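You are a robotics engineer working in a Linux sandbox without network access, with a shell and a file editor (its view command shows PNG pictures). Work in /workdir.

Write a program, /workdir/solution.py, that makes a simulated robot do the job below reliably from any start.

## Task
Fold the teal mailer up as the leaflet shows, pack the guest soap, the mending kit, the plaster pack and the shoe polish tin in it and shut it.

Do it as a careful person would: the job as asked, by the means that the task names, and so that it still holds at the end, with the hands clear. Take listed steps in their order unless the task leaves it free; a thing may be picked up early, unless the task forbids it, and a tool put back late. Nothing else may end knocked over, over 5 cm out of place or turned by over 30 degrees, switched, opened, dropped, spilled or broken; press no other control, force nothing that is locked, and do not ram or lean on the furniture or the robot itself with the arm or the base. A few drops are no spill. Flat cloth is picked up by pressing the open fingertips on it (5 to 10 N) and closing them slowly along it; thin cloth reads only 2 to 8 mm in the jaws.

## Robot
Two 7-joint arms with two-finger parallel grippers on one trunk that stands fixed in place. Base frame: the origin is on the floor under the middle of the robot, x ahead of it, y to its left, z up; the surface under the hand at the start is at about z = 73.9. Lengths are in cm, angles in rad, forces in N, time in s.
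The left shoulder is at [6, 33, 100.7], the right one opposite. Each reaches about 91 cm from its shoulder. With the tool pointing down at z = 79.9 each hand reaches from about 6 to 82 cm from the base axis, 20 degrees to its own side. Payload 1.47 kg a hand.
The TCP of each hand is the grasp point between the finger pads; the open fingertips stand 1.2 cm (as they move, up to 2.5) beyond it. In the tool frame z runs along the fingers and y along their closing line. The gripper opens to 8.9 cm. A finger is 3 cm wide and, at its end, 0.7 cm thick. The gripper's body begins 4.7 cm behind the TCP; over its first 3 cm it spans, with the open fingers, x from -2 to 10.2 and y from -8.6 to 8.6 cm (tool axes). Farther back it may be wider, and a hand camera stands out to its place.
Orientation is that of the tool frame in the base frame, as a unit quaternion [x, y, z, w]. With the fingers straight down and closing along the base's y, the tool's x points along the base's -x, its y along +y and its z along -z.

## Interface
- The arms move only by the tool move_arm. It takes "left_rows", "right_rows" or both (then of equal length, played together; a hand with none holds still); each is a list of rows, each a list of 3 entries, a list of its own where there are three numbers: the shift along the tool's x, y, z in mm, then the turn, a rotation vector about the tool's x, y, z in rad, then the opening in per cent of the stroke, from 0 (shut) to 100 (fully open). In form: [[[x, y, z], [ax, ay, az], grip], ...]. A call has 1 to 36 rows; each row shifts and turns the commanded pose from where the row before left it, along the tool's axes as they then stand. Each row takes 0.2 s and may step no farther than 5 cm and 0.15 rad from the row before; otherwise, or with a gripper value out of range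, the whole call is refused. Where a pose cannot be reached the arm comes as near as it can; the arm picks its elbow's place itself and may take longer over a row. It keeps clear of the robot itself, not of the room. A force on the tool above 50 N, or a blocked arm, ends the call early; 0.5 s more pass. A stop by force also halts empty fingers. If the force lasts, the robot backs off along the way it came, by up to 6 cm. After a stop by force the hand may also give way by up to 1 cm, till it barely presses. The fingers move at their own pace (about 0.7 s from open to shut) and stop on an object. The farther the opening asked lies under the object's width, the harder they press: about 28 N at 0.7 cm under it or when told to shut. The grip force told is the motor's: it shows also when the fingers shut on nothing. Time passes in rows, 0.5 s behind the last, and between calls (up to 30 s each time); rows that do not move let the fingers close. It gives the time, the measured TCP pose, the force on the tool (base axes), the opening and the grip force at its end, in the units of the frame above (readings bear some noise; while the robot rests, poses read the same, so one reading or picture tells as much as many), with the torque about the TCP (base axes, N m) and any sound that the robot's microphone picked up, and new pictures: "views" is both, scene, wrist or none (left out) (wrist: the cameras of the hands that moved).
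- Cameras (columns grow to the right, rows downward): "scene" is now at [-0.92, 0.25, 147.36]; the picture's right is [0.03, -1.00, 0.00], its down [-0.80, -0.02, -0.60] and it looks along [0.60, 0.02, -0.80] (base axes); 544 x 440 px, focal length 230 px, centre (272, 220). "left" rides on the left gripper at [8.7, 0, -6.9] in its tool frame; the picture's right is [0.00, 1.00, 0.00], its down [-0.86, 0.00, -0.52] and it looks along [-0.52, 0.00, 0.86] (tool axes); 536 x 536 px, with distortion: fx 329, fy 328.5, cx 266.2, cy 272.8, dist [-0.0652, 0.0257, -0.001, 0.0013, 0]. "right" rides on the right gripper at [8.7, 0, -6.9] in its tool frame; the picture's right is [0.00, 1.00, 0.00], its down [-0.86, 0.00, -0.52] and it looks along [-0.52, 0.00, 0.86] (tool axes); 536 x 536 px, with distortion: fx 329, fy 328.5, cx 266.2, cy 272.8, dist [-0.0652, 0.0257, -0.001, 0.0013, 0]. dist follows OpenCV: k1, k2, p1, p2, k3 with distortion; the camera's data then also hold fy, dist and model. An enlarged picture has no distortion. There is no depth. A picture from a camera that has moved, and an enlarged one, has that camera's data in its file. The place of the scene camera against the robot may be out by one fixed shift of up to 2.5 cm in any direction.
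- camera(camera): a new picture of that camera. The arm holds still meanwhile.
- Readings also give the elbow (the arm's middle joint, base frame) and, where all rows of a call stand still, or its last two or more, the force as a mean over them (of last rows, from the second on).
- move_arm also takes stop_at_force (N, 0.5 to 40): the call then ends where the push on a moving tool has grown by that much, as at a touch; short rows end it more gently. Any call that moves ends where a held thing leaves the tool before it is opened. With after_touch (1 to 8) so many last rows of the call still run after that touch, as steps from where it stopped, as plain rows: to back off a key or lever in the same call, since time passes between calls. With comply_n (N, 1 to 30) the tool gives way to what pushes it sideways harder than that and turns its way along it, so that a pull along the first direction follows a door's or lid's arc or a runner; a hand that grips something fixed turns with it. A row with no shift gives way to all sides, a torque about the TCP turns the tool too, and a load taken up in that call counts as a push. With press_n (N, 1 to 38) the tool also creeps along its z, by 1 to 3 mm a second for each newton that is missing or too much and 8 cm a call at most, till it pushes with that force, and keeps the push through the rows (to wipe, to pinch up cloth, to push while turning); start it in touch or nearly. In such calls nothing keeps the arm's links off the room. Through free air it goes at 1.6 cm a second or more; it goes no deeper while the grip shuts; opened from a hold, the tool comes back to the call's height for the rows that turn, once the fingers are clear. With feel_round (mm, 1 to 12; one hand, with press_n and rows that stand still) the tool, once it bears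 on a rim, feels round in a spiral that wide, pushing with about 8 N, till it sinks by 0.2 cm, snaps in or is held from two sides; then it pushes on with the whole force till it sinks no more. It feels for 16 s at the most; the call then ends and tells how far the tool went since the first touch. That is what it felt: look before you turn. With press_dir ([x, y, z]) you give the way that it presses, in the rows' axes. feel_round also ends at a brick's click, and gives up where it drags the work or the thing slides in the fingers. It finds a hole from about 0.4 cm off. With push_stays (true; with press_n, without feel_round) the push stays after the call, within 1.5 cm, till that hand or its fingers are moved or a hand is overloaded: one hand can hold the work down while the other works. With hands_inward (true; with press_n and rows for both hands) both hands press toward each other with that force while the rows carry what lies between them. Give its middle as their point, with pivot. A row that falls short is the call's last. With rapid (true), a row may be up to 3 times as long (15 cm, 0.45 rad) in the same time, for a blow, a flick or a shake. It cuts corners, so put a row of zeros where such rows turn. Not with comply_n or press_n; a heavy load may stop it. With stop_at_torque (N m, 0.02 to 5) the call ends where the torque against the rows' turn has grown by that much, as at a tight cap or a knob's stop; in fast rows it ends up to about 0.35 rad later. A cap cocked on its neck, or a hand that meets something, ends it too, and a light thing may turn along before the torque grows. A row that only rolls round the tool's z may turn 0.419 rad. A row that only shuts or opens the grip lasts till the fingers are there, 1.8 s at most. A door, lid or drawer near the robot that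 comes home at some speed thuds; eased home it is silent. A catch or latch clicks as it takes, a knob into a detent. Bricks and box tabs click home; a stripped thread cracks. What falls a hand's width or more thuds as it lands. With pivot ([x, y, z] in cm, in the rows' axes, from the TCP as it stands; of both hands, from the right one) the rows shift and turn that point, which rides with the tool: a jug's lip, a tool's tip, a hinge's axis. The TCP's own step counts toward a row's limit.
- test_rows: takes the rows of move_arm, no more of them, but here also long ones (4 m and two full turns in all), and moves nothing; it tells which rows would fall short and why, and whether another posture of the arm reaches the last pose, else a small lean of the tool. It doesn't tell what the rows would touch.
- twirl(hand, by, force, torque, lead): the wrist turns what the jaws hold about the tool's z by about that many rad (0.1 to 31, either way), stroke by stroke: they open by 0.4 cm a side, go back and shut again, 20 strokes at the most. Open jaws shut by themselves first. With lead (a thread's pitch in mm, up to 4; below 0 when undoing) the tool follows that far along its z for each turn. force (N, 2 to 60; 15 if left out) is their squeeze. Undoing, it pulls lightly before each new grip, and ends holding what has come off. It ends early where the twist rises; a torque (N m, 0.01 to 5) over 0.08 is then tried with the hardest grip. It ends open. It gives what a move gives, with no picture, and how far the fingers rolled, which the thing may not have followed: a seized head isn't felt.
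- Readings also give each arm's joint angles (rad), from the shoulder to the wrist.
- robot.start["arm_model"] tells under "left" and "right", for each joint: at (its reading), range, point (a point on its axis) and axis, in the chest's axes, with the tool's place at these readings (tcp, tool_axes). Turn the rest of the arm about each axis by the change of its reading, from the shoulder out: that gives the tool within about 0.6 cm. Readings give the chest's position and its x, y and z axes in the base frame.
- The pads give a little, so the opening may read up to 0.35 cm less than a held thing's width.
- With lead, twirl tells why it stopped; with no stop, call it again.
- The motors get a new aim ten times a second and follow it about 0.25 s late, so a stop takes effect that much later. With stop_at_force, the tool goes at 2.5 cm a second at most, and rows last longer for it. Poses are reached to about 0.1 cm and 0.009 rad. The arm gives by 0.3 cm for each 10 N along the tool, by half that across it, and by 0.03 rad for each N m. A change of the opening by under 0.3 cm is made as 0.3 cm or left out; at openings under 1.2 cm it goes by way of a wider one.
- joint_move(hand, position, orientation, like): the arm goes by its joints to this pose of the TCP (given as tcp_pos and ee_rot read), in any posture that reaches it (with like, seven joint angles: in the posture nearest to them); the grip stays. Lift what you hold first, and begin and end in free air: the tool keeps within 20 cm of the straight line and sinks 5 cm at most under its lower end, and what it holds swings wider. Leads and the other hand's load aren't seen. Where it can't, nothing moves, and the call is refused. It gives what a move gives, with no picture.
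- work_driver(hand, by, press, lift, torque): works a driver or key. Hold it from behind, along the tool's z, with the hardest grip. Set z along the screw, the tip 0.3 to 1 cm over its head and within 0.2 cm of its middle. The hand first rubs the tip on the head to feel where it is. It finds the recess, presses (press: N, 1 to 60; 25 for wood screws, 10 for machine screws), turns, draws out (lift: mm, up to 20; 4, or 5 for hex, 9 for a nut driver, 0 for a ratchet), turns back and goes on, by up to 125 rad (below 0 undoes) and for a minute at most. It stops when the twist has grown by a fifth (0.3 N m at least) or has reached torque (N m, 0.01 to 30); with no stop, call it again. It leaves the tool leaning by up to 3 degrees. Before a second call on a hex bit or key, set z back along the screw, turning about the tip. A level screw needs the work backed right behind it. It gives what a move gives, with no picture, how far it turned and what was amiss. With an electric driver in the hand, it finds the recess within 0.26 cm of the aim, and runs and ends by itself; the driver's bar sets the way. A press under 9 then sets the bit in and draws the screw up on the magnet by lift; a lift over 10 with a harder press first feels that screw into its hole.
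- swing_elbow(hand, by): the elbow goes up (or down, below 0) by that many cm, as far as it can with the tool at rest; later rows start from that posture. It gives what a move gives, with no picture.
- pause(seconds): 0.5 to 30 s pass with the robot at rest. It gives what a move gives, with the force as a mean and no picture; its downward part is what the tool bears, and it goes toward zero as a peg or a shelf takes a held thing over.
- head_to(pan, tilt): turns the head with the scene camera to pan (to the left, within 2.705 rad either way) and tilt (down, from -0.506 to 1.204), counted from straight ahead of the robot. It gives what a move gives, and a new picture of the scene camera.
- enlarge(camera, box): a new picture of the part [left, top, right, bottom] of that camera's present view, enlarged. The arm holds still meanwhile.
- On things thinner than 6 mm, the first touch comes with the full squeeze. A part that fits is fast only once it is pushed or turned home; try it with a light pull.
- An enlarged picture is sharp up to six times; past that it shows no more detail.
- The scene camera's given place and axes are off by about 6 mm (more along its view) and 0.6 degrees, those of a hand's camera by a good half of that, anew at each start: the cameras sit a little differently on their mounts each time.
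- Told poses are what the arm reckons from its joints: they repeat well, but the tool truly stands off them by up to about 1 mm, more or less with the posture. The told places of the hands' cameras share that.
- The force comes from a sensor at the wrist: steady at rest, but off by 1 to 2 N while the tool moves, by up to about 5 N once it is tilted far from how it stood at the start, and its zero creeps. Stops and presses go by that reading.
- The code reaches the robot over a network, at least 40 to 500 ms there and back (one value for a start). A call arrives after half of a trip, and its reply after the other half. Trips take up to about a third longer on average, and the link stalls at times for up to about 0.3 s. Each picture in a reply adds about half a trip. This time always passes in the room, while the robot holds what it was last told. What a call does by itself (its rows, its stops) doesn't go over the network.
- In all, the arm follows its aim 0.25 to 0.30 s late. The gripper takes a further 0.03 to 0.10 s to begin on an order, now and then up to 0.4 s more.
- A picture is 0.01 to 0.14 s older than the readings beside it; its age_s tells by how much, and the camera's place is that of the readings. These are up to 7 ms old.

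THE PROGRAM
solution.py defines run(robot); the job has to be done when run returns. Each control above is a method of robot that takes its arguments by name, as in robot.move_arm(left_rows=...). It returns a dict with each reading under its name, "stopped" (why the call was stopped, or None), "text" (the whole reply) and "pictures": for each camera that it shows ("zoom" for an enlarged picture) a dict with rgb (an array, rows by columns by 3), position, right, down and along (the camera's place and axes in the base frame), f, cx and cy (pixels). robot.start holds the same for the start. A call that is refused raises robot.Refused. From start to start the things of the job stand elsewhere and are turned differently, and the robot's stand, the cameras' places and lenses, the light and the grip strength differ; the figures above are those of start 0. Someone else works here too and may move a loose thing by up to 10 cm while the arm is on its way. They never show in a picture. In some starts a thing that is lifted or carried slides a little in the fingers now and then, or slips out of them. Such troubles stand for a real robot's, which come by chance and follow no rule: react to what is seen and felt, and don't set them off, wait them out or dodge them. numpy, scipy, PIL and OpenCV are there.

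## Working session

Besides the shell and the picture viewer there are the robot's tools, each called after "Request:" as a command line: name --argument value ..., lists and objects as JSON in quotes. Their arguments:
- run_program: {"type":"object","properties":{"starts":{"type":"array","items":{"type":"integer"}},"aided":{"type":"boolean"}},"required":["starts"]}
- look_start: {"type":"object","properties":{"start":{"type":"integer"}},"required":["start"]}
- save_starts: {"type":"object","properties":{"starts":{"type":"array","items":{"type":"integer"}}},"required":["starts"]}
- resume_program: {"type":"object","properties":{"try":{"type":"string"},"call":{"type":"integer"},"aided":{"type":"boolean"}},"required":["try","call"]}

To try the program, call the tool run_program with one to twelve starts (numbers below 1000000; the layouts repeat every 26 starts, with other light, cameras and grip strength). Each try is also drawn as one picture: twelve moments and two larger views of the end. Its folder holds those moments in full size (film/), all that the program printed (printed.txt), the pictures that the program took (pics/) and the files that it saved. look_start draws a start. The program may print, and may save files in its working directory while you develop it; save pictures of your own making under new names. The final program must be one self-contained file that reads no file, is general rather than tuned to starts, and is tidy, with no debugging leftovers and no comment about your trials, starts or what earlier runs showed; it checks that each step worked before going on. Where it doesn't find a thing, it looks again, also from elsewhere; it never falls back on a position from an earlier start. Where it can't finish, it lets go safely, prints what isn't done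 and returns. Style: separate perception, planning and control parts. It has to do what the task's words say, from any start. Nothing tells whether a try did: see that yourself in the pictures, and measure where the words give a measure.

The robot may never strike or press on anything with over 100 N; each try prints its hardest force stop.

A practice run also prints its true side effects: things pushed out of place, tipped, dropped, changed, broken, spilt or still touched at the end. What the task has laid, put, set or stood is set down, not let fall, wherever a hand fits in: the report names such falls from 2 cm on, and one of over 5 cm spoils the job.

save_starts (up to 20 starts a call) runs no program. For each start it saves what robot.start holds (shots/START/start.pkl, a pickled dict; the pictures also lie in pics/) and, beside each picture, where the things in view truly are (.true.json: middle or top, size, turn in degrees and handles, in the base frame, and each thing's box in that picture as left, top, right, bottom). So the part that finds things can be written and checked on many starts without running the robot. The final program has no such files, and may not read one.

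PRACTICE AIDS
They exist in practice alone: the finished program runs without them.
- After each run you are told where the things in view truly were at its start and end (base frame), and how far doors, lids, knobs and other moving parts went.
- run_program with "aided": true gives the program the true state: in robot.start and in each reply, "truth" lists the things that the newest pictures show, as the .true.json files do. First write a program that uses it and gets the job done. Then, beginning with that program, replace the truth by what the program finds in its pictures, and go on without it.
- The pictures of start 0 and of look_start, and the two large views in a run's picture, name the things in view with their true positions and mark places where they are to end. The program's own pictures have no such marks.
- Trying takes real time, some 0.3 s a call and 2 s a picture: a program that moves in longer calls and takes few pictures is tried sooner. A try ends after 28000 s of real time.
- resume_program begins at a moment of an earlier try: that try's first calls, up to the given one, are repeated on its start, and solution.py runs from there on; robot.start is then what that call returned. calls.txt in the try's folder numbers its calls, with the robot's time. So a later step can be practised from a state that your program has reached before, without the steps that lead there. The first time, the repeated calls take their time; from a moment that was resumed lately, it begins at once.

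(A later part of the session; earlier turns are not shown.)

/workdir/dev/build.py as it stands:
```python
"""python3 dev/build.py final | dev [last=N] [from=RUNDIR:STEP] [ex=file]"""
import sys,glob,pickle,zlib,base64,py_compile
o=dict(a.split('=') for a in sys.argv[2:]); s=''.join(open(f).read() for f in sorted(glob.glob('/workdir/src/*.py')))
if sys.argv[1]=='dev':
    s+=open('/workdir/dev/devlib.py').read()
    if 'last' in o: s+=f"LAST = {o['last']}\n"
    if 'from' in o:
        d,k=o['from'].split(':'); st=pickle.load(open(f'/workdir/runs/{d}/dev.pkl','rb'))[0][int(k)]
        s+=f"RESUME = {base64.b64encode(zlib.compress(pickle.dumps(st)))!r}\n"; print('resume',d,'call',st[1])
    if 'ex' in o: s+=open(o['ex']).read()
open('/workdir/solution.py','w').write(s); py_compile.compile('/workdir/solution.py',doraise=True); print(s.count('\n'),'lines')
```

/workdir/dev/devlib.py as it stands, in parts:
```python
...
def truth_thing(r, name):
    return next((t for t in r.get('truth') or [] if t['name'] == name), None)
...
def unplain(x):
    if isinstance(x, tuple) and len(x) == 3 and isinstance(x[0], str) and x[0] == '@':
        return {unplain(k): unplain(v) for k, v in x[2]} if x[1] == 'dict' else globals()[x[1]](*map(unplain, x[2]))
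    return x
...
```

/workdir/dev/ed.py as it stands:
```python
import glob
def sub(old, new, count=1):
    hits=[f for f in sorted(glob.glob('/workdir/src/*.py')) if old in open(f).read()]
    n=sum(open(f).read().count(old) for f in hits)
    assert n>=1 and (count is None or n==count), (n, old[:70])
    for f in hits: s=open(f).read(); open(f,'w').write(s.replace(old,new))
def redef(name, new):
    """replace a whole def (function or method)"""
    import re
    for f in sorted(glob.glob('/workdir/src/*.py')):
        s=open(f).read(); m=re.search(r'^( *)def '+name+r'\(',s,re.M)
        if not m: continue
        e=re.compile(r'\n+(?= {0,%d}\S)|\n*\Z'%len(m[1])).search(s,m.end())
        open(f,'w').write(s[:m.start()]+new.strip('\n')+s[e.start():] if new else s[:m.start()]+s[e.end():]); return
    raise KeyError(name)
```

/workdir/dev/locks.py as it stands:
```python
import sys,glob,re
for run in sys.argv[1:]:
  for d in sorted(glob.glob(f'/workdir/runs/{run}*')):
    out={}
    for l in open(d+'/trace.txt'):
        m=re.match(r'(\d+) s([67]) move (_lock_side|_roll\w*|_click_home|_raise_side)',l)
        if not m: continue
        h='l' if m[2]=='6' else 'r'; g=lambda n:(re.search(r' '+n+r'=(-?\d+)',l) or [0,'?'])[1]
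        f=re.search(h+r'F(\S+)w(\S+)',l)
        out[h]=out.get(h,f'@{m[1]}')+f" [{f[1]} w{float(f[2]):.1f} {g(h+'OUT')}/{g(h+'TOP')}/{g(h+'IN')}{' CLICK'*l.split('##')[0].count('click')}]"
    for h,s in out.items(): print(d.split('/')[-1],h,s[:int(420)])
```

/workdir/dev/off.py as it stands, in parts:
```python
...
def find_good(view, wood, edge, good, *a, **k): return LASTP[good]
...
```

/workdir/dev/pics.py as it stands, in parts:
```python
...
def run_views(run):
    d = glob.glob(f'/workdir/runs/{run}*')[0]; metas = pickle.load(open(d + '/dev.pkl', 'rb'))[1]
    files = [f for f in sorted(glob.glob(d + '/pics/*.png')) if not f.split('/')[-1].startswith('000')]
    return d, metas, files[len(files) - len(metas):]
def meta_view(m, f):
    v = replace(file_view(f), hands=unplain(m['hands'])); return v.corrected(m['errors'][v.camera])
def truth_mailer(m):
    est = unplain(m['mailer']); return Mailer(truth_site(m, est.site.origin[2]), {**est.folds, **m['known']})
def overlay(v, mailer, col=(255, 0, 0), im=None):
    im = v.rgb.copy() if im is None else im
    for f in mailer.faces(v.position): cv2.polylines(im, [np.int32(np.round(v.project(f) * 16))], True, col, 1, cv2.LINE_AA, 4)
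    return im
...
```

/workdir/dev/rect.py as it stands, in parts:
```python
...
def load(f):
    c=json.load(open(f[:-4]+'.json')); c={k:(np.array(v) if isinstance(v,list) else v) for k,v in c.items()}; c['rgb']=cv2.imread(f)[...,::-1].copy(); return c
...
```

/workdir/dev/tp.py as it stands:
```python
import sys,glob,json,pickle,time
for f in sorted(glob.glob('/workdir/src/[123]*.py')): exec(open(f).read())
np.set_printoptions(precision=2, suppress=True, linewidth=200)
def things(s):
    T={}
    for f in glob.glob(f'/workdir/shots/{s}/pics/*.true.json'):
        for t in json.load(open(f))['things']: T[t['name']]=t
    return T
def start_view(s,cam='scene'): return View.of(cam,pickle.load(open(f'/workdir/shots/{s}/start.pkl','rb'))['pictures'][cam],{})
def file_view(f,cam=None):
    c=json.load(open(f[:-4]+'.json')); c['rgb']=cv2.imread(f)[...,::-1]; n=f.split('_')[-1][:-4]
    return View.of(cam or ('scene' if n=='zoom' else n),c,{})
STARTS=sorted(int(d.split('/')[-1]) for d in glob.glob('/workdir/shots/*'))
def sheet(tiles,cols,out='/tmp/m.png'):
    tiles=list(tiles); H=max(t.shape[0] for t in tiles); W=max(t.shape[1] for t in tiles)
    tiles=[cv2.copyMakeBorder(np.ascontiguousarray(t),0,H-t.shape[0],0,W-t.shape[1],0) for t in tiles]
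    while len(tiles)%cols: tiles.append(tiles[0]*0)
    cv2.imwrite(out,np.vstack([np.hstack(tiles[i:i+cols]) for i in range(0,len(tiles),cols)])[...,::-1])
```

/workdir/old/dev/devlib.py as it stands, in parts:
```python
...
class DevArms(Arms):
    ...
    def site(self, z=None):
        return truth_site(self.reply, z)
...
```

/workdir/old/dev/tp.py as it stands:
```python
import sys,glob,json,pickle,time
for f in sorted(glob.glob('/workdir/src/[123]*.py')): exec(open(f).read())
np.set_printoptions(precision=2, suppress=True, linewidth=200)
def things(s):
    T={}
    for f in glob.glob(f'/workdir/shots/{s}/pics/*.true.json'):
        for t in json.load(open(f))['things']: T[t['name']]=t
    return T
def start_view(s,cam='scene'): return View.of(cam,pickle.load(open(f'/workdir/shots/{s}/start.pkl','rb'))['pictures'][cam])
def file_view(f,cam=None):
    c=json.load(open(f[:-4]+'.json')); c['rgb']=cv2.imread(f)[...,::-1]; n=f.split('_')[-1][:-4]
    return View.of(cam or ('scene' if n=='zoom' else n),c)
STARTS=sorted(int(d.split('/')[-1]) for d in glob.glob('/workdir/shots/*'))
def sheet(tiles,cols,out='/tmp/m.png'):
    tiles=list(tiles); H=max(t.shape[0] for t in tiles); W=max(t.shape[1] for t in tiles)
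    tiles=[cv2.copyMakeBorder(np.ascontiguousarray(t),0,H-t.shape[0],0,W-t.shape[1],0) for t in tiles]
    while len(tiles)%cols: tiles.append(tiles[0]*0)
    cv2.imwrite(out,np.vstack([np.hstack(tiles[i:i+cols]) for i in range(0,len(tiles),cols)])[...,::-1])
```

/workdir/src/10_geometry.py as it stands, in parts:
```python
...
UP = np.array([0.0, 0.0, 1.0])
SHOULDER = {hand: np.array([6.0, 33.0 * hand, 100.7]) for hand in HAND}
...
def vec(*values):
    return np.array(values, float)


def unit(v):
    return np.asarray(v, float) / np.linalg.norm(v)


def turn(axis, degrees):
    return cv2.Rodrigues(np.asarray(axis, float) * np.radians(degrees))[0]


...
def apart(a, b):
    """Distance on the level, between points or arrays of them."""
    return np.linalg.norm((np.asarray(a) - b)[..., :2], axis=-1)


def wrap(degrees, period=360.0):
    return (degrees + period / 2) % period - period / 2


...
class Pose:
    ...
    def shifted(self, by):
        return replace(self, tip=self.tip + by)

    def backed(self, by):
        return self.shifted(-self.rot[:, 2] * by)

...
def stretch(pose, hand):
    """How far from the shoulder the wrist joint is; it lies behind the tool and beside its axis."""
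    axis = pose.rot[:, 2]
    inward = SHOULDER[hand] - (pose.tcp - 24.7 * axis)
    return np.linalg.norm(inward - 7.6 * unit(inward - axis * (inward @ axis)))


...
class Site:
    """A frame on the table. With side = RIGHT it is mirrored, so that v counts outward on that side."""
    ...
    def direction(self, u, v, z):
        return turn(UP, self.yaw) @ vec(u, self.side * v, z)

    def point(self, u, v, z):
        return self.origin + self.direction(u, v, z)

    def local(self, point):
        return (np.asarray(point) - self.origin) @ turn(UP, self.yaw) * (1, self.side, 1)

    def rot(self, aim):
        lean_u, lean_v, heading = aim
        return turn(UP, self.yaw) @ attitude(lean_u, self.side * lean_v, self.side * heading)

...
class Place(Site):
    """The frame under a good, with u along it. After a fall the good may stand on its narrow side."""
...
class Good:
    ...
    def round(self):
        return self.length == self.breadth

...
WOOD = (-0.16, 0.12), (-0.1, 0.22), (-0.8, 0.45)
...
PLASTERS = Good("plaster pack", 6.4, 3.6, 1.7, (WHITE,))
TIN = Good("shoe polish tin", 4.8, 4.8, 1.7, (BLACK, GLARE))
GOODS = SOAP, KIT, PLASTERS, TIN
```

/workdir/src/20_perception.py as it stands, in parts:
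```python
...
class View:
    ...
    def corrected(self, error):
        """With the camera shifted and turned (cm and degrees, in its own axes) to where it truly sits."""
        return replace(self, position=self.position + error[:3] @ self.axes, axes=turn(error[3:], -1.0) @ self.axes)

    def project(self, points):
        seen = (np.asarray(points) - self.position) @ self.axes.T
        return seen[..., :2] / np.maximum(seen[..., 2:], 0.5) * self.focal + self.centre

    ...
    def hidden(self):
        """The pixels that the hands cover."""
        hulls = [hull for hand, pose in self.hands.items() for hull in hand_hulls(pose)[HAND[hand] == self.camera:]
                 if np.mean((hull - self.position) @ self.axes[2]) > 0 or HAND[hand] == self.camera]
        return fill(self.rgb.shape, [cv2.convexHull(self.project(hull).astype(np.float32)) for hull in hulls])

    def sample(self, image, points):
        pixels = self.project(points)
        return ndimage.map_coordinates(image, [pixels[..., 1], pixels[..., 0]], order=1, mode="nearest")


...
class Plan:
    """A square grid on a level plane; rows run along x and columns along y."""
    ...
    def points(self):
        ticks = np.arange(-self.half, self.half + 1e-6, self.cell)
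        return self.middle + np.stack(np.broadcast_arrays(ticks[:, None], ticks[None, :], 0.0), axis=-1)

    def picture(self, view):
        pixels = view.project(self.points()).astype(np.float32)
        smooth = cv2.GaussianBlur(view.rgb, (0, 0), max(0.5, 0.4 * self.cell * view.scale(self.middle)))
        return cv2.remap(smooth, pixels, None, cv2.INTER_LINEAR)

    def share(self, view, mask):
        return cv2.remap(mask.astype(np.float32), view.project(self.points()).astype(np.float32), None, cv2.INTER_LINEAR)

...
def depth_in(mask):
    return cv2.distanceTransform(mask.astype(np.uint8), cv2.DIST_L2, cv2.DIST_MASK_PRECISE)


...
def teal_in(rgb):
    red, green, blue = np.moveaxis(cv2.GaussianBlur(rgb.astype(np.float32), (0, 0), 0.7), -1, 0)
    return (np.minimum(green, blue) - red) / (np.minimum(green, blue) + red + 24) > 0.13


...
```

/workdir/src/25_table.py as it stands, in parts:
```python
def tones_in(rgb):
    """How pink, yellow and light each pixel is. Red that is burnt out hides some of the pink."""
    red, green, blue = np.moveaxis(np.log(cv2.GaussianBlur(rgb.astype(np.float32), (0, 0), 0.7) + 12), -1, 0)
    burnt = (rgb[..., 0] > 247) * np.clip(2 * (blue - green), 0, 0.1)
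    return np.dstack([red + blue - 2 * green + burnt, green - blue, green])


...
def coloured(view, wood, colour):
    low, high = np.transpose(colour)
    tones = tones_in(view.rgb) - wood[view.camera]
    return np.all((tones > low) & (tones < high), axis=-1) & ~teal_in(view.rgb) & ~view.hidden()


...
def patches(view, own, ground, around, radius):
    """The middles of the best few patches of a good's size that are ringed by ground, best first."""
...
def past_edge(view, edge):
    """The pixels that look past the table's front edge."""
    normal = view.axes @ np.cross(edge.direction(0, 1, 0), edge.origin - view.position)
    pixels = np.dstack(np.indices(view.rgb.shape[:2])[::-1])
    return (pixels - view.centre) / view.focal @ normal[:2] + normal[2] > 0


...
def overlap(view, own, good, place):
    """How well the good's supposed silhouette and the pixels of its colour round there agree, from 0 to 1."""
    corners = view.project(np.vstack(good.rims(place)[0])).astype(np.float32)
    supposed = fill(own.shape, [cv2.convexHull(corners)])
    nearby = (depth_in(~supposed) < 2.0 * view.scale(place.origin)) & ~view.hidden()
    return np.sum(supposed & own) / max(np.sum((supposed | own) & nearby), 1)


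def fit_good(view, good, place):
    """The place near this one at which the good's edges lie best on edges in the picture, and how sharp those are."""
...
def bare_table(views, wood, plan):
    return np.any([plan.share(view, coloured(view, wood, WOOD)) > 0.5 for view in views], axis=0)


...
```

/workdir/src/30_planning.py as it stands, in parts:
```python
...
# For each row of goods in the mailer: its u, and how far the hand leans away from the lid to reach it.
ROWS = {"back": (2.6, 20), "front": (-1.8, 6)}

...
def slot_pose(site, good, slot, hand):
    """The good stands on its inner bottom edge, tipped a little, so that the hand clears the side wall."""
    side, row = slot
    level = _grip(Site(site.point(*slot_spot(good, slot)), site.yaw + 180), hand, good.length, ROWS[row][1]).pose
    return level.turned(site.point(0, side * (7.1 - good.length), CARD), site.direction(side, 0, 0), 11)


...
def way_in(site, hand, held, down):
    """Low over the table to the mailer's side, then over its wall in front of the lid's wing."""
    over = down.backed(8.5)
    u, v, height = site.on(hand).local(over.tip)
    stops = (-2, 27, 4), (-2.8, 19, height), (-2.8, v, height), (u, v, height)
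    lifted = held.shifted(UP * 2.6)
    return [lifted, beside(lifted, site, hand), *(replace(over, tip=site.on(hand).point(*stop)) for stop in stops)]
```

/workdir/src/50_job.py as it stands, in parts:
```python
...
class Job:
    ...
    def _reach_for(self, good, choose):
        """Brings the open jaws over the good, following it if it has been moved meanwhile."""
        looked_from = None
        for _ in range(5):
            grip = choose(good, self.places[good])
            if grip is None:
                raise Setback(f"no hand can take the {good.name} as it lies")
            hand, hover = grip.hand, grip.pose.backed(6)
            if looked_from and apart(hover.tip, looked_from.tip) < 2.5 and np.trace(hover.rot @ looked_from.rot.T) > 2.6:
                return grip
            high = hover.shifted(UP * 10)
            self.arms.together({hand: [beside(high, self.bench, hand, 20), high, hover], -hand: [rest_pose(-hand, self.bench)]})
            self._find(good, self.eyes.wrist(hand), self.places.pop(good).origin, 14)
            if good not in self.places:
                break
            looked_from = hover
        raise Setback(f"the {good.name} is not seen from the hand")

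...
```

```bash
cd /workdir && cat > /tmp/e.py <<'E'
exec(open('/workdir/dev/ed.py').read())
sub('"back": (2.6, 20)','"back": (2.6, 29)'); sub('site.direction(side, 0, 0), 11)','site.direction(side, 0, 0), 14)')
sub('over = down.backed(8.5)','over = down.backed(-7.8 / down.rot[2, 2])')
E
python3 /tmp/e.py; START=5 python3 dev/off.py 35 0 9 13 2>&1 | cut -c1-170;  START=1 python3 dev/off.py 46 0 9 13 2>&1 | cut -c1-170; python3 dev/build.py dev
```

```text
bench [49.  0. 74.] 0.0
9 packing the guest soap 6s
  _set_down 317  l.tip/floor:0.0@2
  _release 323  l.tip/floor:-0.1@0
10 packing the mending kit 50s
  _release 323  l.body/front:0.3@0
11 packing the plaster pack 89s
  _set_down 317  r.tip/floor:0.0@2
  _release 323  r.tip/floor:-0.1@0
12 packing the shoe polish tin 131s
  _pick 308 r[ JUMP0.5] 
  _release 323  r.body/front:0.3@0
13 shutting the lid 171s
208s
bench [53.  0. 74.] 0.0
9 packing the guest soap 6s
  _set_down 317  l.tip/floor:0.0@2
  _release 323  l.tip/floor:-0.1@0
10 packing the mending kit 47s
  _reach_for 296 l[str61.6] 
  _pick 308 l[str62.2] 
  _pick 309 l[str62.0] 
  _set_aside 277 l[str62.0] 
  _release 323  l.body/front:0.3@0
11 packing the plaster pack 110s
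  _reach_for 296 r[str63.9] 
  _pick 307 r[str62.0] 
  _pick 308 r[str61.5] 
  _set_down 317  r.tip/floor:0.0@2
  _release 323  r.tip/floor:-0.1@0
12 packing the shoe polish tin 151s
  _release 323  r.body/front:0.3@0
13 shutting the lid 191s
228s
1904 lines
```

```bash
cd /workdir && cat > /tmp/e.py <<'E'
exec(open('/workdir/dev/ed.py').read())
sub('high = hover.shifted(UP * 10)','high = hover.shifted(UP * 9 + unit(SHOULDER[hand] - hover.tip) * max(0, stretch(hover, hand) - 57))')
E
python3 /tmp/e.py; python3 dev/build.py dev
```

```text
1904 lines
```

Request:
run_program --starts '[1,5,9]' --aided true

```text
start 1: the program ran to its end; ended at 186 s after 109 calls; force stops 0; side effects: none; picture: runs/040_start1/film.png
truly, at the start (base frame, cm): teal mailer middle [59.8, 0.6, 74.0], turned -113.0 degrees; guest soap middle [62.6, 37.7, 74.8], turned -55.0 degrees; teal mailer inside top [60.2, 0.5, 74.2], turned -113.0 degrees; mending kit middle [82.1, 18.9, 74.7], turned 149.0 degrees; plaster pack middle [67.3, -32.3, 74.7], turned -25.0 degrees; shoe polish tin middle [51.6, -26.3, 74.7], turned 16.0 degrees; teal mailer left front ear middle [56.6, 14.5, 74.0], turned to -0.0 degrees (shut 90.0, open 0.0); teal mailer front wall middle [52.0, 3.9, 74.0], turned to 0.0 degrees (shut 90.0, open 0.0); teal mailer left outer wall middle [64.6, 12.3, 74.0], turned to -0.0 degrees (shut 90.0, open 0.0); teal mailer left wall top middle [65.9, 15.4, 74.0], turned to 0.0 degrees (shut 90.0, open 0.0); teal mailer left inner wall middle [67.2, 18.5, 74.0], turned to 0.0 degrees (shut 90.0, open 0.0); teal mailer right inner wall middle [52.4, -17.3, 74.0], turned to 0.0 degrees (shut 90.0, open 0.0); teal mailer right wall top middle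 [53.6, -14.2, 74.0], turned to 0.0 degrees (shut 90.0, open 0.0); teal mailer right front ear middle [47.7, -6.9, 74.0], turned to -0.0 degrees (shut 90.0, open 0.0); teal mailer right outer wall middle [54.9, -11.1, 74.0], turned to -0.0 degrees (shut 90.0, open 0.0); teal mailer left back ear middle [71.9, 8.2, 74.0], turned to 0.0 degrees (shut 90.0, open 0.0)
truly, at the end (base frame, cm): teal mailer middle [52.1, 0.1, 74.0], turned -90.0 degrees; guest soap middle [62.6, 37.7, 74.8], turned -55.0 degrees; teal mailer inside top [52.5, 0.1, 74.2], turned -90.0 degrees; mending kit middle [82.1, 18.9, 74.7], turned 149.0 degrees; plaster pack middle [67.3, -32.3, 74.7], turned -25.0 degrees; shoe polish tin middle [51.5, -35.9, 74.7], turned 16.0 degrees; teal mailer left inner wall middle [52.2, 19.5, 74.0], turned to 0.0 degrees (shut 90.0, open 0.0); teal mailer right inner wall middle [52.0, -19.2, 74.0], turned to 0.0 degrees (shut 90.0, open 0.0); teal mailer left wall top middle [52.1, 16.2, 74.0], turned to 0.0 degrees (shut 90.0, open 0.0); teal mailer right wall top middle [52.0, -15.9, 74.0], turned to 0.0 degrees (shut 90.0, open 0.0); teal mailer left front ear middle [45.8, 11.7, 76.9], turned to -16.6 degrees (shut 90.0, open 0.0); teal mailer right front ear middle [45.7, -11.4, 76.9], turned to -16.6 degrees (shut 90.0, open 0.0); teal mailer left outer wall middle [52.1, 12.8, 74.0], turned to 0.0 degrees (shut 90.0, open 0.0); teal mailer right outer wall middle [52.0, -12.5, 74.0], turned to 0.0 degrees (shut 90.0, open 0.0); teal mailer left back ear middle [60.4, 11.7, 74.0], turned to 0.1 degrees (shut 90.0, open 0.0); teal mailer right back ear middle [60.3, -11.5, 74.0], turned to 0.0 degrees (shut 90.0, open 0.0)
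truly, parts that move: teal mailer left front ear turns from 90 (shut) to 0 (open) degrees: -0 at the start, -37 to -0 on the way, -16.6 at the end; teal mailer front wall turns from 90 (shut) to 0 (open) degrees: 0 at the start, 0 to 149.7 on the way, 84.3 at the end; teal mailer left outer wall turns from 90 (shut) to 0 (open) degrees: -0 at the start, -0 to -0 on the way, 0 at the end; teal mailer left wall top turns from 90 (shut) to 0 (open) degrees: 0 at the start, 0 to 0 on the way, 0 at the end; teal mailer left inner wall turns from 90 (shut) to 0 (open) degrees: 0 at the start, 0 to 0 on the way, 0 at the end; teal mailer right inner wall turns from 90 (shut) to 0 (open) degrees: 0 at the start, 0 to 0 on the way, 0 at the end; teal mailer right wall top turns from 90 (shut) to 0 (open) degrees: 0 at the start, 0 to 0 on the way, 0 at the end; teal mailer right front ear turns from 90 (shut) to 0 (open) degrees: -0 at the start, -37 to 0.1 on the way, -16.6 at the end
Setback: the front wall has not stayed up
Setback: the mailer does not look as it should
Setback: the front wall has not stayed up
Setback: the mailer does not look as it should
Setback: the front wall has not stayed up
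GAVE UP 2 folding the front wall

start 5: the program ran to its end; ended at 215 s after 111 calls; force stops 0; side effects: none; picture: runs/040_start5/film.png
truly, at the start (base frame, cm): teal mailer middle [49.5, 0.8, 74.7], turned -83.0 degrees; guest soap middle [49.1, 38.0, 75.4], turned -96.0 degrees; teal mailer inside top [49.9, 0.8, 74.8], turned -83.0 degrees; mending kit middle [61.7, 39.1, 75.4], turned -28.0 degrees; plaster pack middle [46.4, -35.4, 75.4], turned 122.0 degrees; shoe polish tin middle [41.4, -20.6, 75.4], turned -130.0 degrees; teal mailer right inner wall middle [52.0, -18.4, 74.7], turned to 0.0 degrees (shut 90.0, open 0.0); teal mailer left inner wall middle [47.1, 20.0, 74.7], turned to 0.0 degrees (shut 90.0, open 0.0); teal mailer right wall top middle [51.5, -15.1, 74.7], turned to 0.0 degrees (shut 90.0, open 0.0); teal mailer left wall top middle [47.5, 16.7, 74.7], turned to 0.0 degrees (shut 90.0, open 0.0); teal mailer right outer wall middle [51.1, -11.8, 74.7], turned to -0.0 degrees (shut 90.0, open 0.0); teal mailer right front ear middle [42.7, -11.8, 74.7], turned to -0.0 degrees (shut 90.0, open 0.0); teal mailer left outer wall middle [48.0, 13.3, 74.7], turned to -0.0 degrees (shut 90.0, open 0.0); teal mailer left back ear middle [56.3, 13.4, 74.7], turned to 0.0 degrees (shut 90.0, open 0.0); teal mailer right back ear middle [59.2, -9.7, 74.7], turned to 0.0 degrees (shut 90.0, open 0.0); teal mailer left front ear middle [39.8, 11.3, 74.7], turned to -0.0 degrees (shut 90.0, open 0.0)
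truly, at the end (base frame, cm): teal mailer middle [42.6, -0.7, 74.7], turned -88.0 degrees; guest soap middle [49.1, 38.0, 75.4], turned -96.0 degrees; teal mailer inside top [43.0, -0.7, 74.8], turned -88.0 degrees; mending kit middle [61.7, 39.1, 75.4], turned -28.0 degrees; plaster pack middle [46.4, -35.4, 75.4], turned 122.0 degrees; shoe polish tin middle [58.6, -34.2, 75.4], turned -130.0 degrees; teal mailer right inner wall middle [43.5, -20.0, 74.7], turned to -0.0 degrees (shut 90.0, open 0.0); teal mailer left inner wall middle [41.8, 18.7, 74.7], turned to 0.0 degrees (shut 90.0, open 0.0); teal mailer right wall top middle [43.3, -16.7, 74.7], turned to 0.0 degrees (shut 90.0, open 0.0); teal mailer left wall top middle [41.9, 15.3, 74.7], turned to 0.0 degrees (shut 90.0, open 0.0); teal mailer right outer wall middle [43.2, -13.3, 74.7], turned to 0.0 degrees (shut 90.0, open 0.0); teal mailer right back ear middle [51.4, -11.9, 74.7], turned to 0.0 degrees (shut 90.0, open 0.0); teal mailer left back ear middle [50.4, 11.3, 74.7], turned to 0.0 degrees (shut 90.0, open 0.0); teal mailer right front ear middle [36.4, -12.1, 77.6], turned to -34.7 degrees (shut 90.0, open 0.0); teal mailer left outer wall middle [42.1, 12.0, 74.7], turned to 0.0 degrees (shut 90.0, open 0.0); teal mailer left lid wing middle [58.9, 10.7, 74.7], turned to 0.0 degrees (shut 90.0, open 0.0)
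truly, parts that move: teal mailer right inner wall turns from 90 (shut) to 0 (open) degrees: 0 at the start, 0 to 0 on the way, -0 at the end; teal mailer left inner wall turns from 90 (shut) to 0 (open) degrees: 0 at the start, 0 to 0 on the way, 0 at the end; teal mailer right wall top turns from 90 (shut) to 0 (open) degrees: 0 at the start, 0 to 0 on the way, 0 at the end; teal mailer left wall top turns from 90 (shut) to 0 (open) degrees: 0 at the start, 0 to 0 on the way, 0 at the end; teal mailer right outer wall turns from 90 (shut) to 0 (open) degrees: -0 at the start, -0 to -0 on the way, 0 at the end; teal mailer right front ear turns from 90 (shut) to 0 (open) degrees: -0 at the start, -70.2 to -0 on the way, -34.7 at the end; teal mailer left outer wall turns from 90 (shut) to 0 (open) degrees: -0 at the start, -0 to -0 on the way, 0 at the end; teal mailer left back ear turns from 90 (shut) to 0 (open) degrees: 0 at the start, 0 to 0 on the way, 0 at the end
Setback: the front wall has not stayed up
Setback: the front wall has not stayed up
Setback: the front wall has not stayed up
Setback: the front wall has not stayed up
Setback: the front wall has not stayed up
GAVE UP 2 folding the front wall

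start 9: the program ran to its end; ended at 623 s after 284 calls; force stops 0; side effects: none; picture: runs/040_start9/film.png
truly, at the start (base frame, cm): teal mailer middle [44.7, -31.4, 74.6], turned -111.0 degrees; guest soap middle [60.3, -8.4, 75.4], turned 147.0 degrees; teal mailer inside top [45.1, -31.6, 74.8], turned -111.0 degrees; mending kit middle [82.6, -22.5, 75.3], turned 73.0 degrees; plaster pack middle [38.5, -61.3, 75.3], turned -61.0 degrees; shoe polish tin middle [29.1, -54.3, 75.3], turned 123.0 degrees; teal mailer left inner wall middle [51.6, -13.3, 74.6], turned to 0.0 degrees (shut 90.0, open 0.0); teal mailer left wall top middle [50.4, -16.5, 74.6], turned to 0.0 degrees (shut 90.0, open 0.0); teal mailer left front ear middle [41.0, -17.6, 74.6], turned to -0.0 degrees (shut 90.0, open 0.0); teal mailer left outer wall middle [49.2, -19.6, 74.6], turned to -0.0 degrees (shut 90.0, open 0.0); teal mailer right inner wall middle [37.8, -49.5, 74.6], turned to 0.0 degrees (shut 90.0, open 0.0); teal mailer right wall top middle [39.0, -46.4, 74.6], turned to 0.0 degrees (shut 90.0, open 0.0); teal mailer right outer wall middle [40.2, -43.3, 74.6], turned to -0.0 degrees (shut 90.0, open 0.0); teal mailer left back ear middle [56.6, -23.5, 74.6], turned to 0.0 degrees (shut 90.0, open 0.0); teal mailer right back ear middle [48.3, -45.3, 74.6], turned to 0.0 degrees (shut 90.0, open 0.0); teal mailer right front ear middle [32.8, -39.4, 74.6], turned to -0.0 degrees (shut 90.0, open 0.0)
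truly, at the end (base frame, cm): teal mailer middle [52.7, -5.7, 74.6], turned -99.0 degrees; guest soap middle [54.1, -10.4, 75.7], turned -99.0 degrees; teal mailer inside top [53.1, -5.7, 74.8], turned -99.0 degrees; mending kit middle [79.0, -27.2, 75.3], turned 93.0 degrees; plaster pack middle [31.6, -65.0, 75.3], turned -61.0 degrees; shoe polish tin middle [29.1, -54.3, 75.3], turned 123.0 degrees; leaflet middle [72.6, -71.0, 87.7], turned -118.0 degrees; teal mailer right lid wing middle [55.6, -14.6, 86.4], turned to 91.3 degrees (shut 90.0, open 0.0); teal mailer right wall top middle [51.2, -14.8, 80.7], turned to 91.3 degrees (shut 90.0, open 0.0); teal mailer right outer wall middle [51.2, -15.2, 77.7], turned to 89.5 degrees (shut 90.0, open 0.0); teal mailer right inner wall middle [51.3, -14.5, 77.7], turned to 88.0 degrees (shut 90.0, open 0.0); teal mailer right front ear middle [48.2, -14.3, 77.6], turned to 89.5 degrees (shut 90.0, open 0.0); teal mailer left lid wing middle [58.2, 2.0, 86.4], turned to 91.0 degrees (shut 90.0, open 0.0); teal mailer left wall top middle [54.1, 3.5, 80.7], turned to 87.8 degrees (shut 90.0, open 0.0); teal mailer left outer wall middle [54.2, 3.8, 77.7], turned to 89.5 degrees (shut 90.0, open 0.0); teal mailer left inner wall middle [54.1, 3.1, 77.8], turned to 91.6 degrees (shut 90.0, open 0.0)
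truly, parts that move: teal mailer left inner wall turns from 90 (shut) to 0 (open) degrees: 0 at the start, 0 to 108.6 on the way, 91.6 at the end; teal mailer left wall top turns from 90 (shut) to 0 (open) degrees: 0 at the start, 0 to 98.5 on the way, 87.8 at the end; teal mailer left front ear turns from 90 (shut) to 0 (open) degrees: -0 at the start, -34.1 to 170.9 on the way, 89.5 at the end; teal mailer left outer wall turns from 90 (shut) to 0 (open) degrees: -0 at the start, -1.6 to 90.5 on the way, 89.5 at the end; teal mailer right inner wall turns from 90 (shut) to 0 (open) degrees: 0 at the start, 0 to 109.8 on the way, 88 at the end; teal mailer right wall top turns from 90 (shut) to 0 (open) degrees: 0 at the start, 0 to 98.6 on the way, 91.3 at the end; teal mailer right outer wall turns from 90 (shut) to 0 (open) degrees: -0 at the start, -0 to 90.5 on the way, 89.5 at the end; teal mailer left back ear turns from 90 (shut) to 0 (open) degrees: 0 at the start, -1 to 167.2 on the way, 89.5 at the end
Setback: the plaster pack is not seen from the hand
Setback: stopped in row 11 (right hand): the held thing left the tool; the commanded pose is now the measured one
Setback: stopped in row 6 (right hand): the held thing left the tool; the commanded pose is now the measured one
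Setback: no hand can take the mending kit as it lies
Setback: no hand can take the mending kit as it lies
Setback: no hand can take the mending kit as it lies
Setback: no hand can take the mending kit as it lies
GAVE UP 10 packing the mending kit
```

```bash
cd /workdir && grep -h "s2 fit" runs/040_start{1,5,9}/trace.txt | cut -d' ' -f1,4- | sed 's/ 0\..s$//' | head -16 | tr '\n' '|'; echo; python3 dev/locks.py 040_start9;  dev/t 040_start9 10 3 | sed -E 's/gu[^ ]* //; s/(pl|sh)\[.*//' | head -22 | tr '\n' ';'; echo; dev/t 040_start9 1 3 | sed -E 's/(gu|me|sh)\[[^ ]*//g' | head -7 | tr '\n' ';'; cat > /tmp/a.py <<'E'
exec(open('/workdir/dev/pics.py').read())
T=[]
for run,pred in (('040_start1',lambda m:m['step']==2),('040_start9',lambda m:m['step']==1 and m['camera']!='scene')):
    d,metas,files=run_views(run); L=[(m,f) for m,f in zip(metas,files) if pred(m)]; print([m['call'] for m,f in L])
    for m,f in (L[1:2] if run.endswith('1') else L[1:3]):
        v=meta_view(m,f); im=overlay(v,truth_mailer(m)) if run.endswith('1') else v.rgb.copy(); T.append(cv2.resize(im,None,fx=.72,fy=.72,interpolation=cv2.INTER_AREA))
sheet(T,3)
E
python3 /tmp/a.py
```

```text
46 m0.72 d0.0,-0.0,0 |48 m0.71 d0.0,-0.0,0 |55 m1.00 d0.0,-0.0,-0 F=57(76)|55 m1.00 d0.0,-0.0,-0 F=57(76)|55 m1.00 d0.0,-0.0,-0 F=57(76)|56 m0.99 d0.0,-0.0,-0 F=57(76)|56 m0.99 d0.0,-0.0,-0 F=57(76)|56 m0.99 d0.0,-0.0,-0 F=57(76)|59 m0.21 d2.0,0.1,9 |61 m0.26 d1.7,0.6,11 |69 m1.00 d-0.0,-0.0,-0 F=57(76)|69 m1.00 d-0.0,-0.0,-0 F=57(76)|69 m1.00 d-0.0,-0.0,-0 F=57(76)|72 m0.64 d0.0,-0.0,-0 |74 m0.66 d0.0,-0.0,-0 |81 m0.97 d0.0,-0.0,-0 F=57(82)|
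040_start9 l @182 [0,0,0 w0.0 ?/?/?] [0,2,0 w0.0 4/2/2] [0,1,-1 w0.0 23/8/7] [-1,1,0 w0.0 87/7/6] [0,-1,2 w6.1 90/65/11] [0,0,0 w2.5 89/98/32] [0,2,5 w2.5 89/98/36] [-1,2,2 w2.9 90/98/59] [0,2,-1 w0.9 90/72/109 CLICK] [0,-3,-1 w1.3 90/79/102 CLICK] [0,0,-1 w0.0 90/79/100 CLICK] [-6,6,19 w0.0 90/88/92 CLICK CLICK CLICK] [-1,0,-1 w0.0 90/88/92 CLICK]
040_start9 r @207 [-2,0,0 w0.0 ?/?/?] [-2,-4,0 w0.0 3/2/2] [-2,0,-2 w0.0 22/8/7] [-1,0,-1 w0.0 87/7/6] [0,1,2 w6.1 90/70/11] [0,0,5 w2.5 89/99/39] [0,-2,4 w2.9 90/98/59] [0,-2,0 w0.9 90/70/110 CLICK] [0,3,2 w1.3 90/79/101 CLICK] [0,0,1 w0.0 90/79/100 CLICK] [-6,-6,26 w0.0 90/92/88 CLICK CLICK CLICK] [0,0,0 w0.0 90/91/88 CLICK]
270 _reach_for:518 me[82.6,-22.5,75.3]y73t0 ;272 _pick:529 me[82.6,-22.5,75.3]y73t0 ;273 _pick:530 me[82.6,-22.5,75.3]y73t0 ;274 _pick:531 me[82.3,-22.4,75.6]y73t0 ;275 _set_aside:499 me[79.0,-27.2,75.3]y93t0 ;276 _release:545 me[79.0,-27.2,75.3]y93t0 ;277 _release:548 me[79.0,-27.2,75.3]y93t0 ;278 _withdraw:413 me[79.0,-27.2,75.3]y93t0 ;279 rest:407 me[79.0,-27.2,75.3]y93t0 ;280 m0.79 ;282 m0.85 ;283 m0.79 ;284 m0.79 ;
25 _reach_for:518   pl[38.5,-61.3,75.3]y-61t0 ;27 _reach_for:518   pl[38.5,-61.3,75.3]y-61t0 ;29 _reach_for:518   pl[38.5,-61.3,75.3]y-61t0 ;31 _reach_for:518   pl[38.5,-61.3,75.3]y-61t0 ;33 _release:545   pl[38.5,-61.3,75.3]y-61t0 ;34 _release:548   pl[38.5,-61.3,75.3]y-61t0 ;35 _withdraw:413   pl[38.5,-61.3,75.3]y-61t0 ;[46, 47, 48, 55, 56, 59, 60, 61, 69, 72, 73, 74, 81, 82, 85, 86, 87, 95, 98, 99, 100, 108]
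[26, 28, 30, 32, 42, 54, 64]
```

View /tmp/m.png

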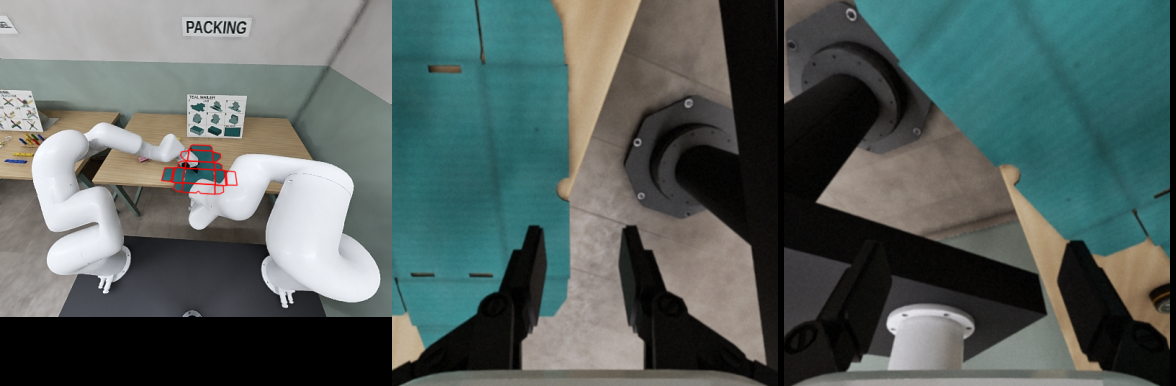

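```bash
cd /workdir && sed -i "s/l.split('##')\[0\].count('click')/l.split('##')[0].count(' click')/" dev/locks.py && cat > dev/t_goods.py <<'E'
"""re-run every goods search of these runs: dev/t_goods.py RUN.."""
exec(open('/workdir/dev/pics.py').read())
def good_truth(m,g):
    t=truth_thing(m,g.name); return t and (vec(*t['centre']),t['yaw'],t['tilt'])
def cases(run):
    d,metas,files=run_views(run); sts=pickle.load(open(d+'/dev.pkl','rb'))[0]; J=unplain(sts[max(sts)][2]); edge=J['job']['edge']; wood=J['eyes']['wood']
    for m,f in zip(metas,files):
        w=m['where'][-1] if m['where'] else ''
        if w.startswith(('_views_of','_reach_for')):
            v=meta_view(m,f); ray=v.axes[2]+((vec(*v.rgb.shape[1::-1])/2-v.centre)/v.focal)@v.axes[:2]; c=v.position+ray*(edge.origin[2]-v.position[2])/ray[2]
            yield m,v,wood,edge,c,(14 if w.startswith('_reach') else 42)
if __name__=='__main__' and len(sys.argv)>1:
  for run in sys.argv[1:]:
    out='';ok=0
    for m,v,wood,edge,c,r in cases(run):
        for g in GOODS:
            p=find_good(v,wood,edge,g,c,r); t=good_truth(m,g); vis=t and apart(t[0],c)<r-3 and np.all(abs(v.project(t[0])/v.rgb.shape[1::-1]-.5)<.43) and not v.sample(v.hidden()*1.,t[0][None])[0]
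            if p and t and apart(p.origin,t[0])<(1 if r>14 else .4) and p.standing==(45<t[2]<135) and (g.round or abs(wrap(p.yaw-t[1],180))<(12 if r>14 else 4)): ok+=1
            elif p: out+=f" {m['call']}{v.camera[0]}:{g.name[:2]} BAD{p.origin[:2].round(1)}y{p.yaw:.0f}{'S'*p.standing}"+(f"({t[0][:2]}y{t[1]:.0f}t{t[2]})" if t else '')
            elif vis: out+=f" {m['call']}{v.camera[0]}:{g.name[:2]} miss"
    print(run,'ok',ok,out)
E
python3 dev/t_goods.py 040_start9 038_start1 038_start2; python3 - <<'E'
exec(open('/workdir/dev/pics.py').read())
for r in ('038_start9','040_start9'):
    J=unplain(pickle.load(open(f'/workdir/runs/{r}/dev.pkl','rb'))[0][1][2])['job']; print(J['edge'], J['edge'].local(vec(52,0,0)), J['bench'])
E
```

```text
040_start9 ok 14  21s:me BAD[ 81.4 -22.4]y75S([ 82.6 -22.5]y73t0) 21s:pl BAD[ 33.9 -20.9]y69([ 38.5 -61.3]y-61t0) 21s:sh BAD[59.7 -8.6]y-44S([ 29.1 -54.3]y123t0) 22s:sh BAD[ 55.2 -83.9]y-53S([ 29.1 -54.3]y123t0) 26r:pl BAD[ 32.8 -27. ]y69S([ 38.5 -61.3]y-61t0) 28r:pl BAD[ 31.7 -26.1]y-61([ 38.5 -61.3]y-61t0) 28r:sh BAD[ 33.5 -22.9]y-96([ 29.1 -54.3]y123t0) 30r:pl BAD[ 34.1 -23.9]y70S([ 38.5 -61.3]y-61t0) 30r:sh BAD[ 34.7 -18.7]y-96([ 29.1 -54.3]y123t0) 39s:sh BAD[59.7 -8.7]y-44S([ 29.1 -54.3]y123t0) 52s:sh miss 281s:me BAD[ 77.9 -27.1]y-86S([ 79.  -27.2]y93t0) 281s:pl BAD[57.4  6.8]y50([ 31.6 -65. ]y-61t0)
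038_start1 ok 25  22s:sh BAD[62.4 36.7]y-56S([ 51.6 -26.3]y16t0) 235l:pl BAD[88.6  7.7]y-89S([ 67.3 -32.3]y-25t0) 269s:me BAD[53.   3.8]y-90S([51.6  3.8]y90t0) 269s:sh BAD[ 89.5 -16.1]y-19S([ 51.4 -36. ]y16t0) 277s:me BAD[53.   3.8]y-90S([51.6  3.8]y90t0) 277s:sh BAD[ 89.5 -16.1]y-19S([ 51.4 -36. ]y16t0) 285s:me BAD[53.   3.8]y-90S([51.6  3.8]y90t0) 285s:sh BAD[ 89.5 -16.1]y-19S([ 51.4 -36. ]y16t0) 293s:me BAD[53.   3.7]y-90S([51.6  3.8]y90t0) 293s:sh BAD[ 89.5 -16.1]y-18S([ 51.4 -36. ]y16t0)
038_start2 ok 10  263l:sh BAD[61.9 34.8]y-96
Site(origin=array([ 31.24, -22.56,  74.51]), yaw=-30, side=1) [  6.69  29.92 -74.51] Site(origin=array([52.71, -5.54, 74.51]), yaw=-8.399999999999999, side=1)
Site(origin=array([ 31.23, -22.57,  74.51]), yaw=-30, side=1) [  6.7   29.93 -74.51] Site(origin=array([52.71, -5.54, 74.51]), yaw=-8.399999999999999, side=1)
```

```bash
cd /workdir && cat > /tmp/a.py <<'E'
exec(open('/workdir/dev/pics.py').read())
d,metas,files=run_views('040_start9'); J=unplain(pickle.load(open(d+'/dev.pkl','rb'))[0][1][2]); wood=J['eyes']['wood']; M=J['job']['mailer']; e=J['job']['edge']
V=[replace(file_view(f),hands=unplain(m['hands'])) for m,f in zip(metas,files) if m['step']==0 and m['camera']!='scene']; V=[v.corrected(J['eyes']['errors'][v.camera]) for v in V]
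plan=Plan(M.site.point(6,0,0),60,.4); T=[]
for im in [plan.picture(V[0]),plan.picture(V[3]),np.dstack([bare_table(V,wood,plan).astype(np.uint8)*200]*3)]:
    im=im.copy(); im[abs(e.local(plan.points())[...,0])<.3]=(255,0,0); im[abs(Site(vec(52,0,74),-41).local(plan.points())[...,0])<.3]=(0,0,255); T.append(im[::-1,::-1])
sheet(T,3)
E
python3 /tmp/a.py
```

```text
(no output)
```

View /tmp/m.png

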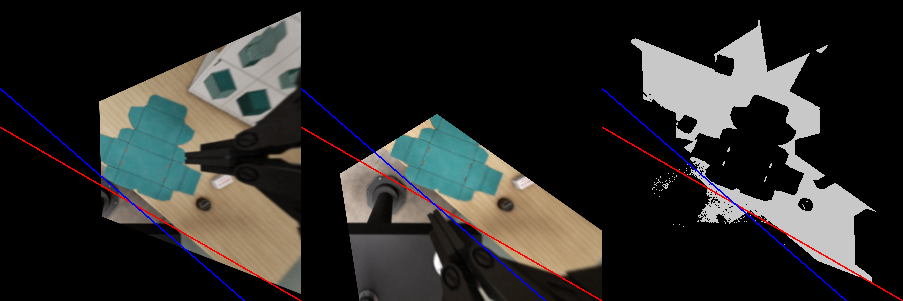

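```bash
cd /workdir && cat > /tmp/e.py <<'E'
exec(open('/workdir/dev/ed.py').read())
redef('front_edge','''
def front_edge(views, wood, around):
    """A frame on the table's front edge with u across the table: the line along which the wood's yellow sets in."""
    plan, rise = Plan(around, 60, 0.25), 0
    for view in views:
        yellow = plan.share(view, tones_in(view.rgb)[..., 1])
        slope = np.array([ndimage.gaussian_filter(yellow, 2, order=order) for order in ((1, 0), (0, 1))])
        in_sight = depth_in(plan.share(view, ~view.hidden() & ~teal_in(view.rgb)) > 0.99) > 5
        by_wood = depth_in(~bare_table([view], wood, plan)) < 3
        rise = rise + slope / np.maximum(np.hypot(*slope), 0.03) * (in_sight & by_wood)
    grid = np.array(np.meshgrid(np.arange(-48, 4, plan.cell), np.arange(-40, 41, 1.0), indexing="ij"))
    best = (12.0, None)
    for yaw in range(-70, 71):
        rot = turn(UP, yaw)[:2, :2]
        cells = (np.tensordot(rot, grid, 1) + plan.half) / plan.cell
        score = ndimage.map_coordinates(np.tensordot(rot[:, 0], rise, 1), cells, order=1).sum(axis=1)
        if score.max() > best[0]:
            best = score.max(), Site(Site(around, yaw).point(grid[0, score.argmax(), 0], 0, 0), yaw)
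    return best[1]
''')
E
python3 /tmp/e.py; cat > dev/t_edge.py <<'E'
exec(open('/workdir/dev/pics.py').read())
for run in sys.argv[1:]:
    d,metas,files=run_views(run); J=unplain(pickle.load(open(d+'/dev.pkl','rb'))[0][1][2]); wood=J['eyes']['wood']; M=J['job']['mailer']; e=J['job']['edge']
    V=[replace(file_view(f),hands=unplain(m['hands'])) for m,f in zip(metas,files) if m['step']==0 and m['camera']!='scene'][:4]; V=[v.corrected(J['eyes']['errors'][v.camera]) for v in V]
    n=front_edge(V,wood,M.site.point(6,0,0)); print(run,e.yaw,n.yaw,round(e.local(n.origin)[0],2),end=' | ')
E
python3 dev/t_edge.py 040_start9 038_start1 038_start2 038_start5 033_start3; cat > dev/t_cands.py <<'E'
__name__='x'
exec(open('/workdir/dev/t_goods.py').read())
rows=[]
for run in sys.argv[1:]:
  for m,view,wood,edge,c,r in cases(run):
    for good in GOODS:
        t=good_truth(m,good); own, floor = np.zeros(view.rgb.shape[:2], bool), past_edge(view, edge)
        ground = coloured(view, wood, WOOD) | teal_in(view.rgb) | floor
        for ci,colour in enumerate(good.colours):
            own |= coloured(view, wood, colour) & ~floor
            for middle in patches(view, own, ground, c + UP * 1.4, r):
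                shapes = (good, False), (good, True), (PLASTERS if good.round else TIN, False)
                fits = [fit_good(view, shape, Place(vec(*middle[:2], c[2]), 0.0, standing=standing)) for shape, standing in shapes]
                ov=[overlap(view, own, shape, place) for (shape, _), (place, _) in zip(shapes, fits)]
                ov2=[overlap(view, ~ground|own, shape, place) for (shape, _), (place, _) in zip(shapes, fits)]
                true=bool(t and apart(middle,t[0])<3)
                rows.append((good.name[:2],true,view.camera=='scene',ci,f"{run[-1]}:{m['call']}",np.round(vec(*ov)*100).astype(int).tolist(),np.round(vec(*ov2)*100).astype(int).tolist(),[int(f[1]*100) for f in fits]))
pickle.dump(rows,open('/tmp/rows.pkl','wb'))
from itertools import groupby
for k,g in groupby(sorted(rows),key=lambda r:r[:4]):
    g=list(g); A=np.array([r[5]+r[6]+r[7] for r in g]); print(k,len(g),'min',A.min(0),'med',np.median(A,0).astype(int),'max',A.max(0))
E
echo; python3 dev/t_cands.py 040_start9 038_start1 038_start2 037 035_start5 033_start3 033_start1 2>&1 | tail -24
```

```text
040_start9 -30 -39 4.96 | 038_start1 -1 0 0.25 | 038_start2 -4 -3 0.25 | 038_start5 2 2 0.25 | 033_start3 -5 -4 0.0 | 
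('gu', True, False, 0) 9 min [68 43 51 80 37 52 43 31 32] med [91 63 66 86 55 67 53 42 35] max [96 82 69 97 80 75 80 52 43]
('gu', True, True, 0) 17 min [76 53 38 65 50 39 52 43 42] med [88 62 68 95 63 67 60 55 44] max [ 93  89  72  98  86  70 114  91  71]
('me', True, False, 0) 5 min [87 37 58 86 42 61 45 38 34] med [96 77 61 91 76 64 53 40 36] max [97 87 61 96 89 65 62 43 45]
('me', True, True, 0) 17 min [51 55 33 53 61 46 55 46 45] med [93 78 47 94 77 48 60 51 52] max [94 89 65 96 90 64 73 84 58]
('pl', False, False, 0) 14 min [24 19 35 27 19 41 19 21 17] med [44 42 53 54 47 73 35 40 46] max [73 77 66 79 74 84 43 46 66]
('pl', False, True, 0) 34 min [18 14 28 22 14 27 24 24 23] med [47 44 43 44 43 43 50 55 42] max [71 55 67 73 69 71 71 70 65]
('pl', True, False, 0) 9 min [45 35 33 61 39 46 46 37 31] med [50 44 35 68 47 57 54 41 39] max [76 59 52 90 73 62 72 46 46]
('pl', True, True, 0) 16 min [82 39 52 90 44 60 50 36 39] med [89 46 59 94 45 63 79 58 44] max [92 86 60 95 91 64 83 65 47]
('sh', False, False, 0) 8 min [21 15 25 35 19 31 24 37 33] med [30 20 31 44 59 67 32 39 38] max [64 22 71 62 60 75 43 77 48]
('sh', False, False, 1) 26 min [22  7 19 37 10 33 23 29 25] med [51 42 58 58 51 70 35 39 43] max [64 57 82 74 75 89 45 74 72]
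('sh', False, True, 0) 2 min [17  0 16 18  0 15 25 30 33] med [19 20 23 20 20 22 31 48 36] max [22 40 30 22 40 29 38 66 40]
('sh', False, True, 1) 64 min [25 19 28 25 19 27 23 26 24] med [44 46 48 51 48 59 44 60 59] max [65 70 95 71 70 95 71 77 87]
('sh', True, False, 0) 13 min [20 18 15 73 34 51 61 45 35] med [41 26 37 80 70 54 66 53 39] max [78 60 53 91 80 66 81 57 46]
('sh', True, False, 1) 13 min [68 24 48 73 28 51 61 45 35] med [77 69 52 80 70 54 66 53 39] max [82 76 63 91 78 66 81 57 46]
('sh', True, True, 0) 9 min [69 71 48 79 77 54 99 89 60] med [71 72 48 80 81 55 99 93 61] max [ 75  73  53  81  82  57 103  93  61]
('sh', True, True, 1) 9 min [74 76 52 79 77 54 99 89 60] med [76 77 52 80 81 55 99 93 61] max [ 81  79  57  81  82  57 103  93  61]
```

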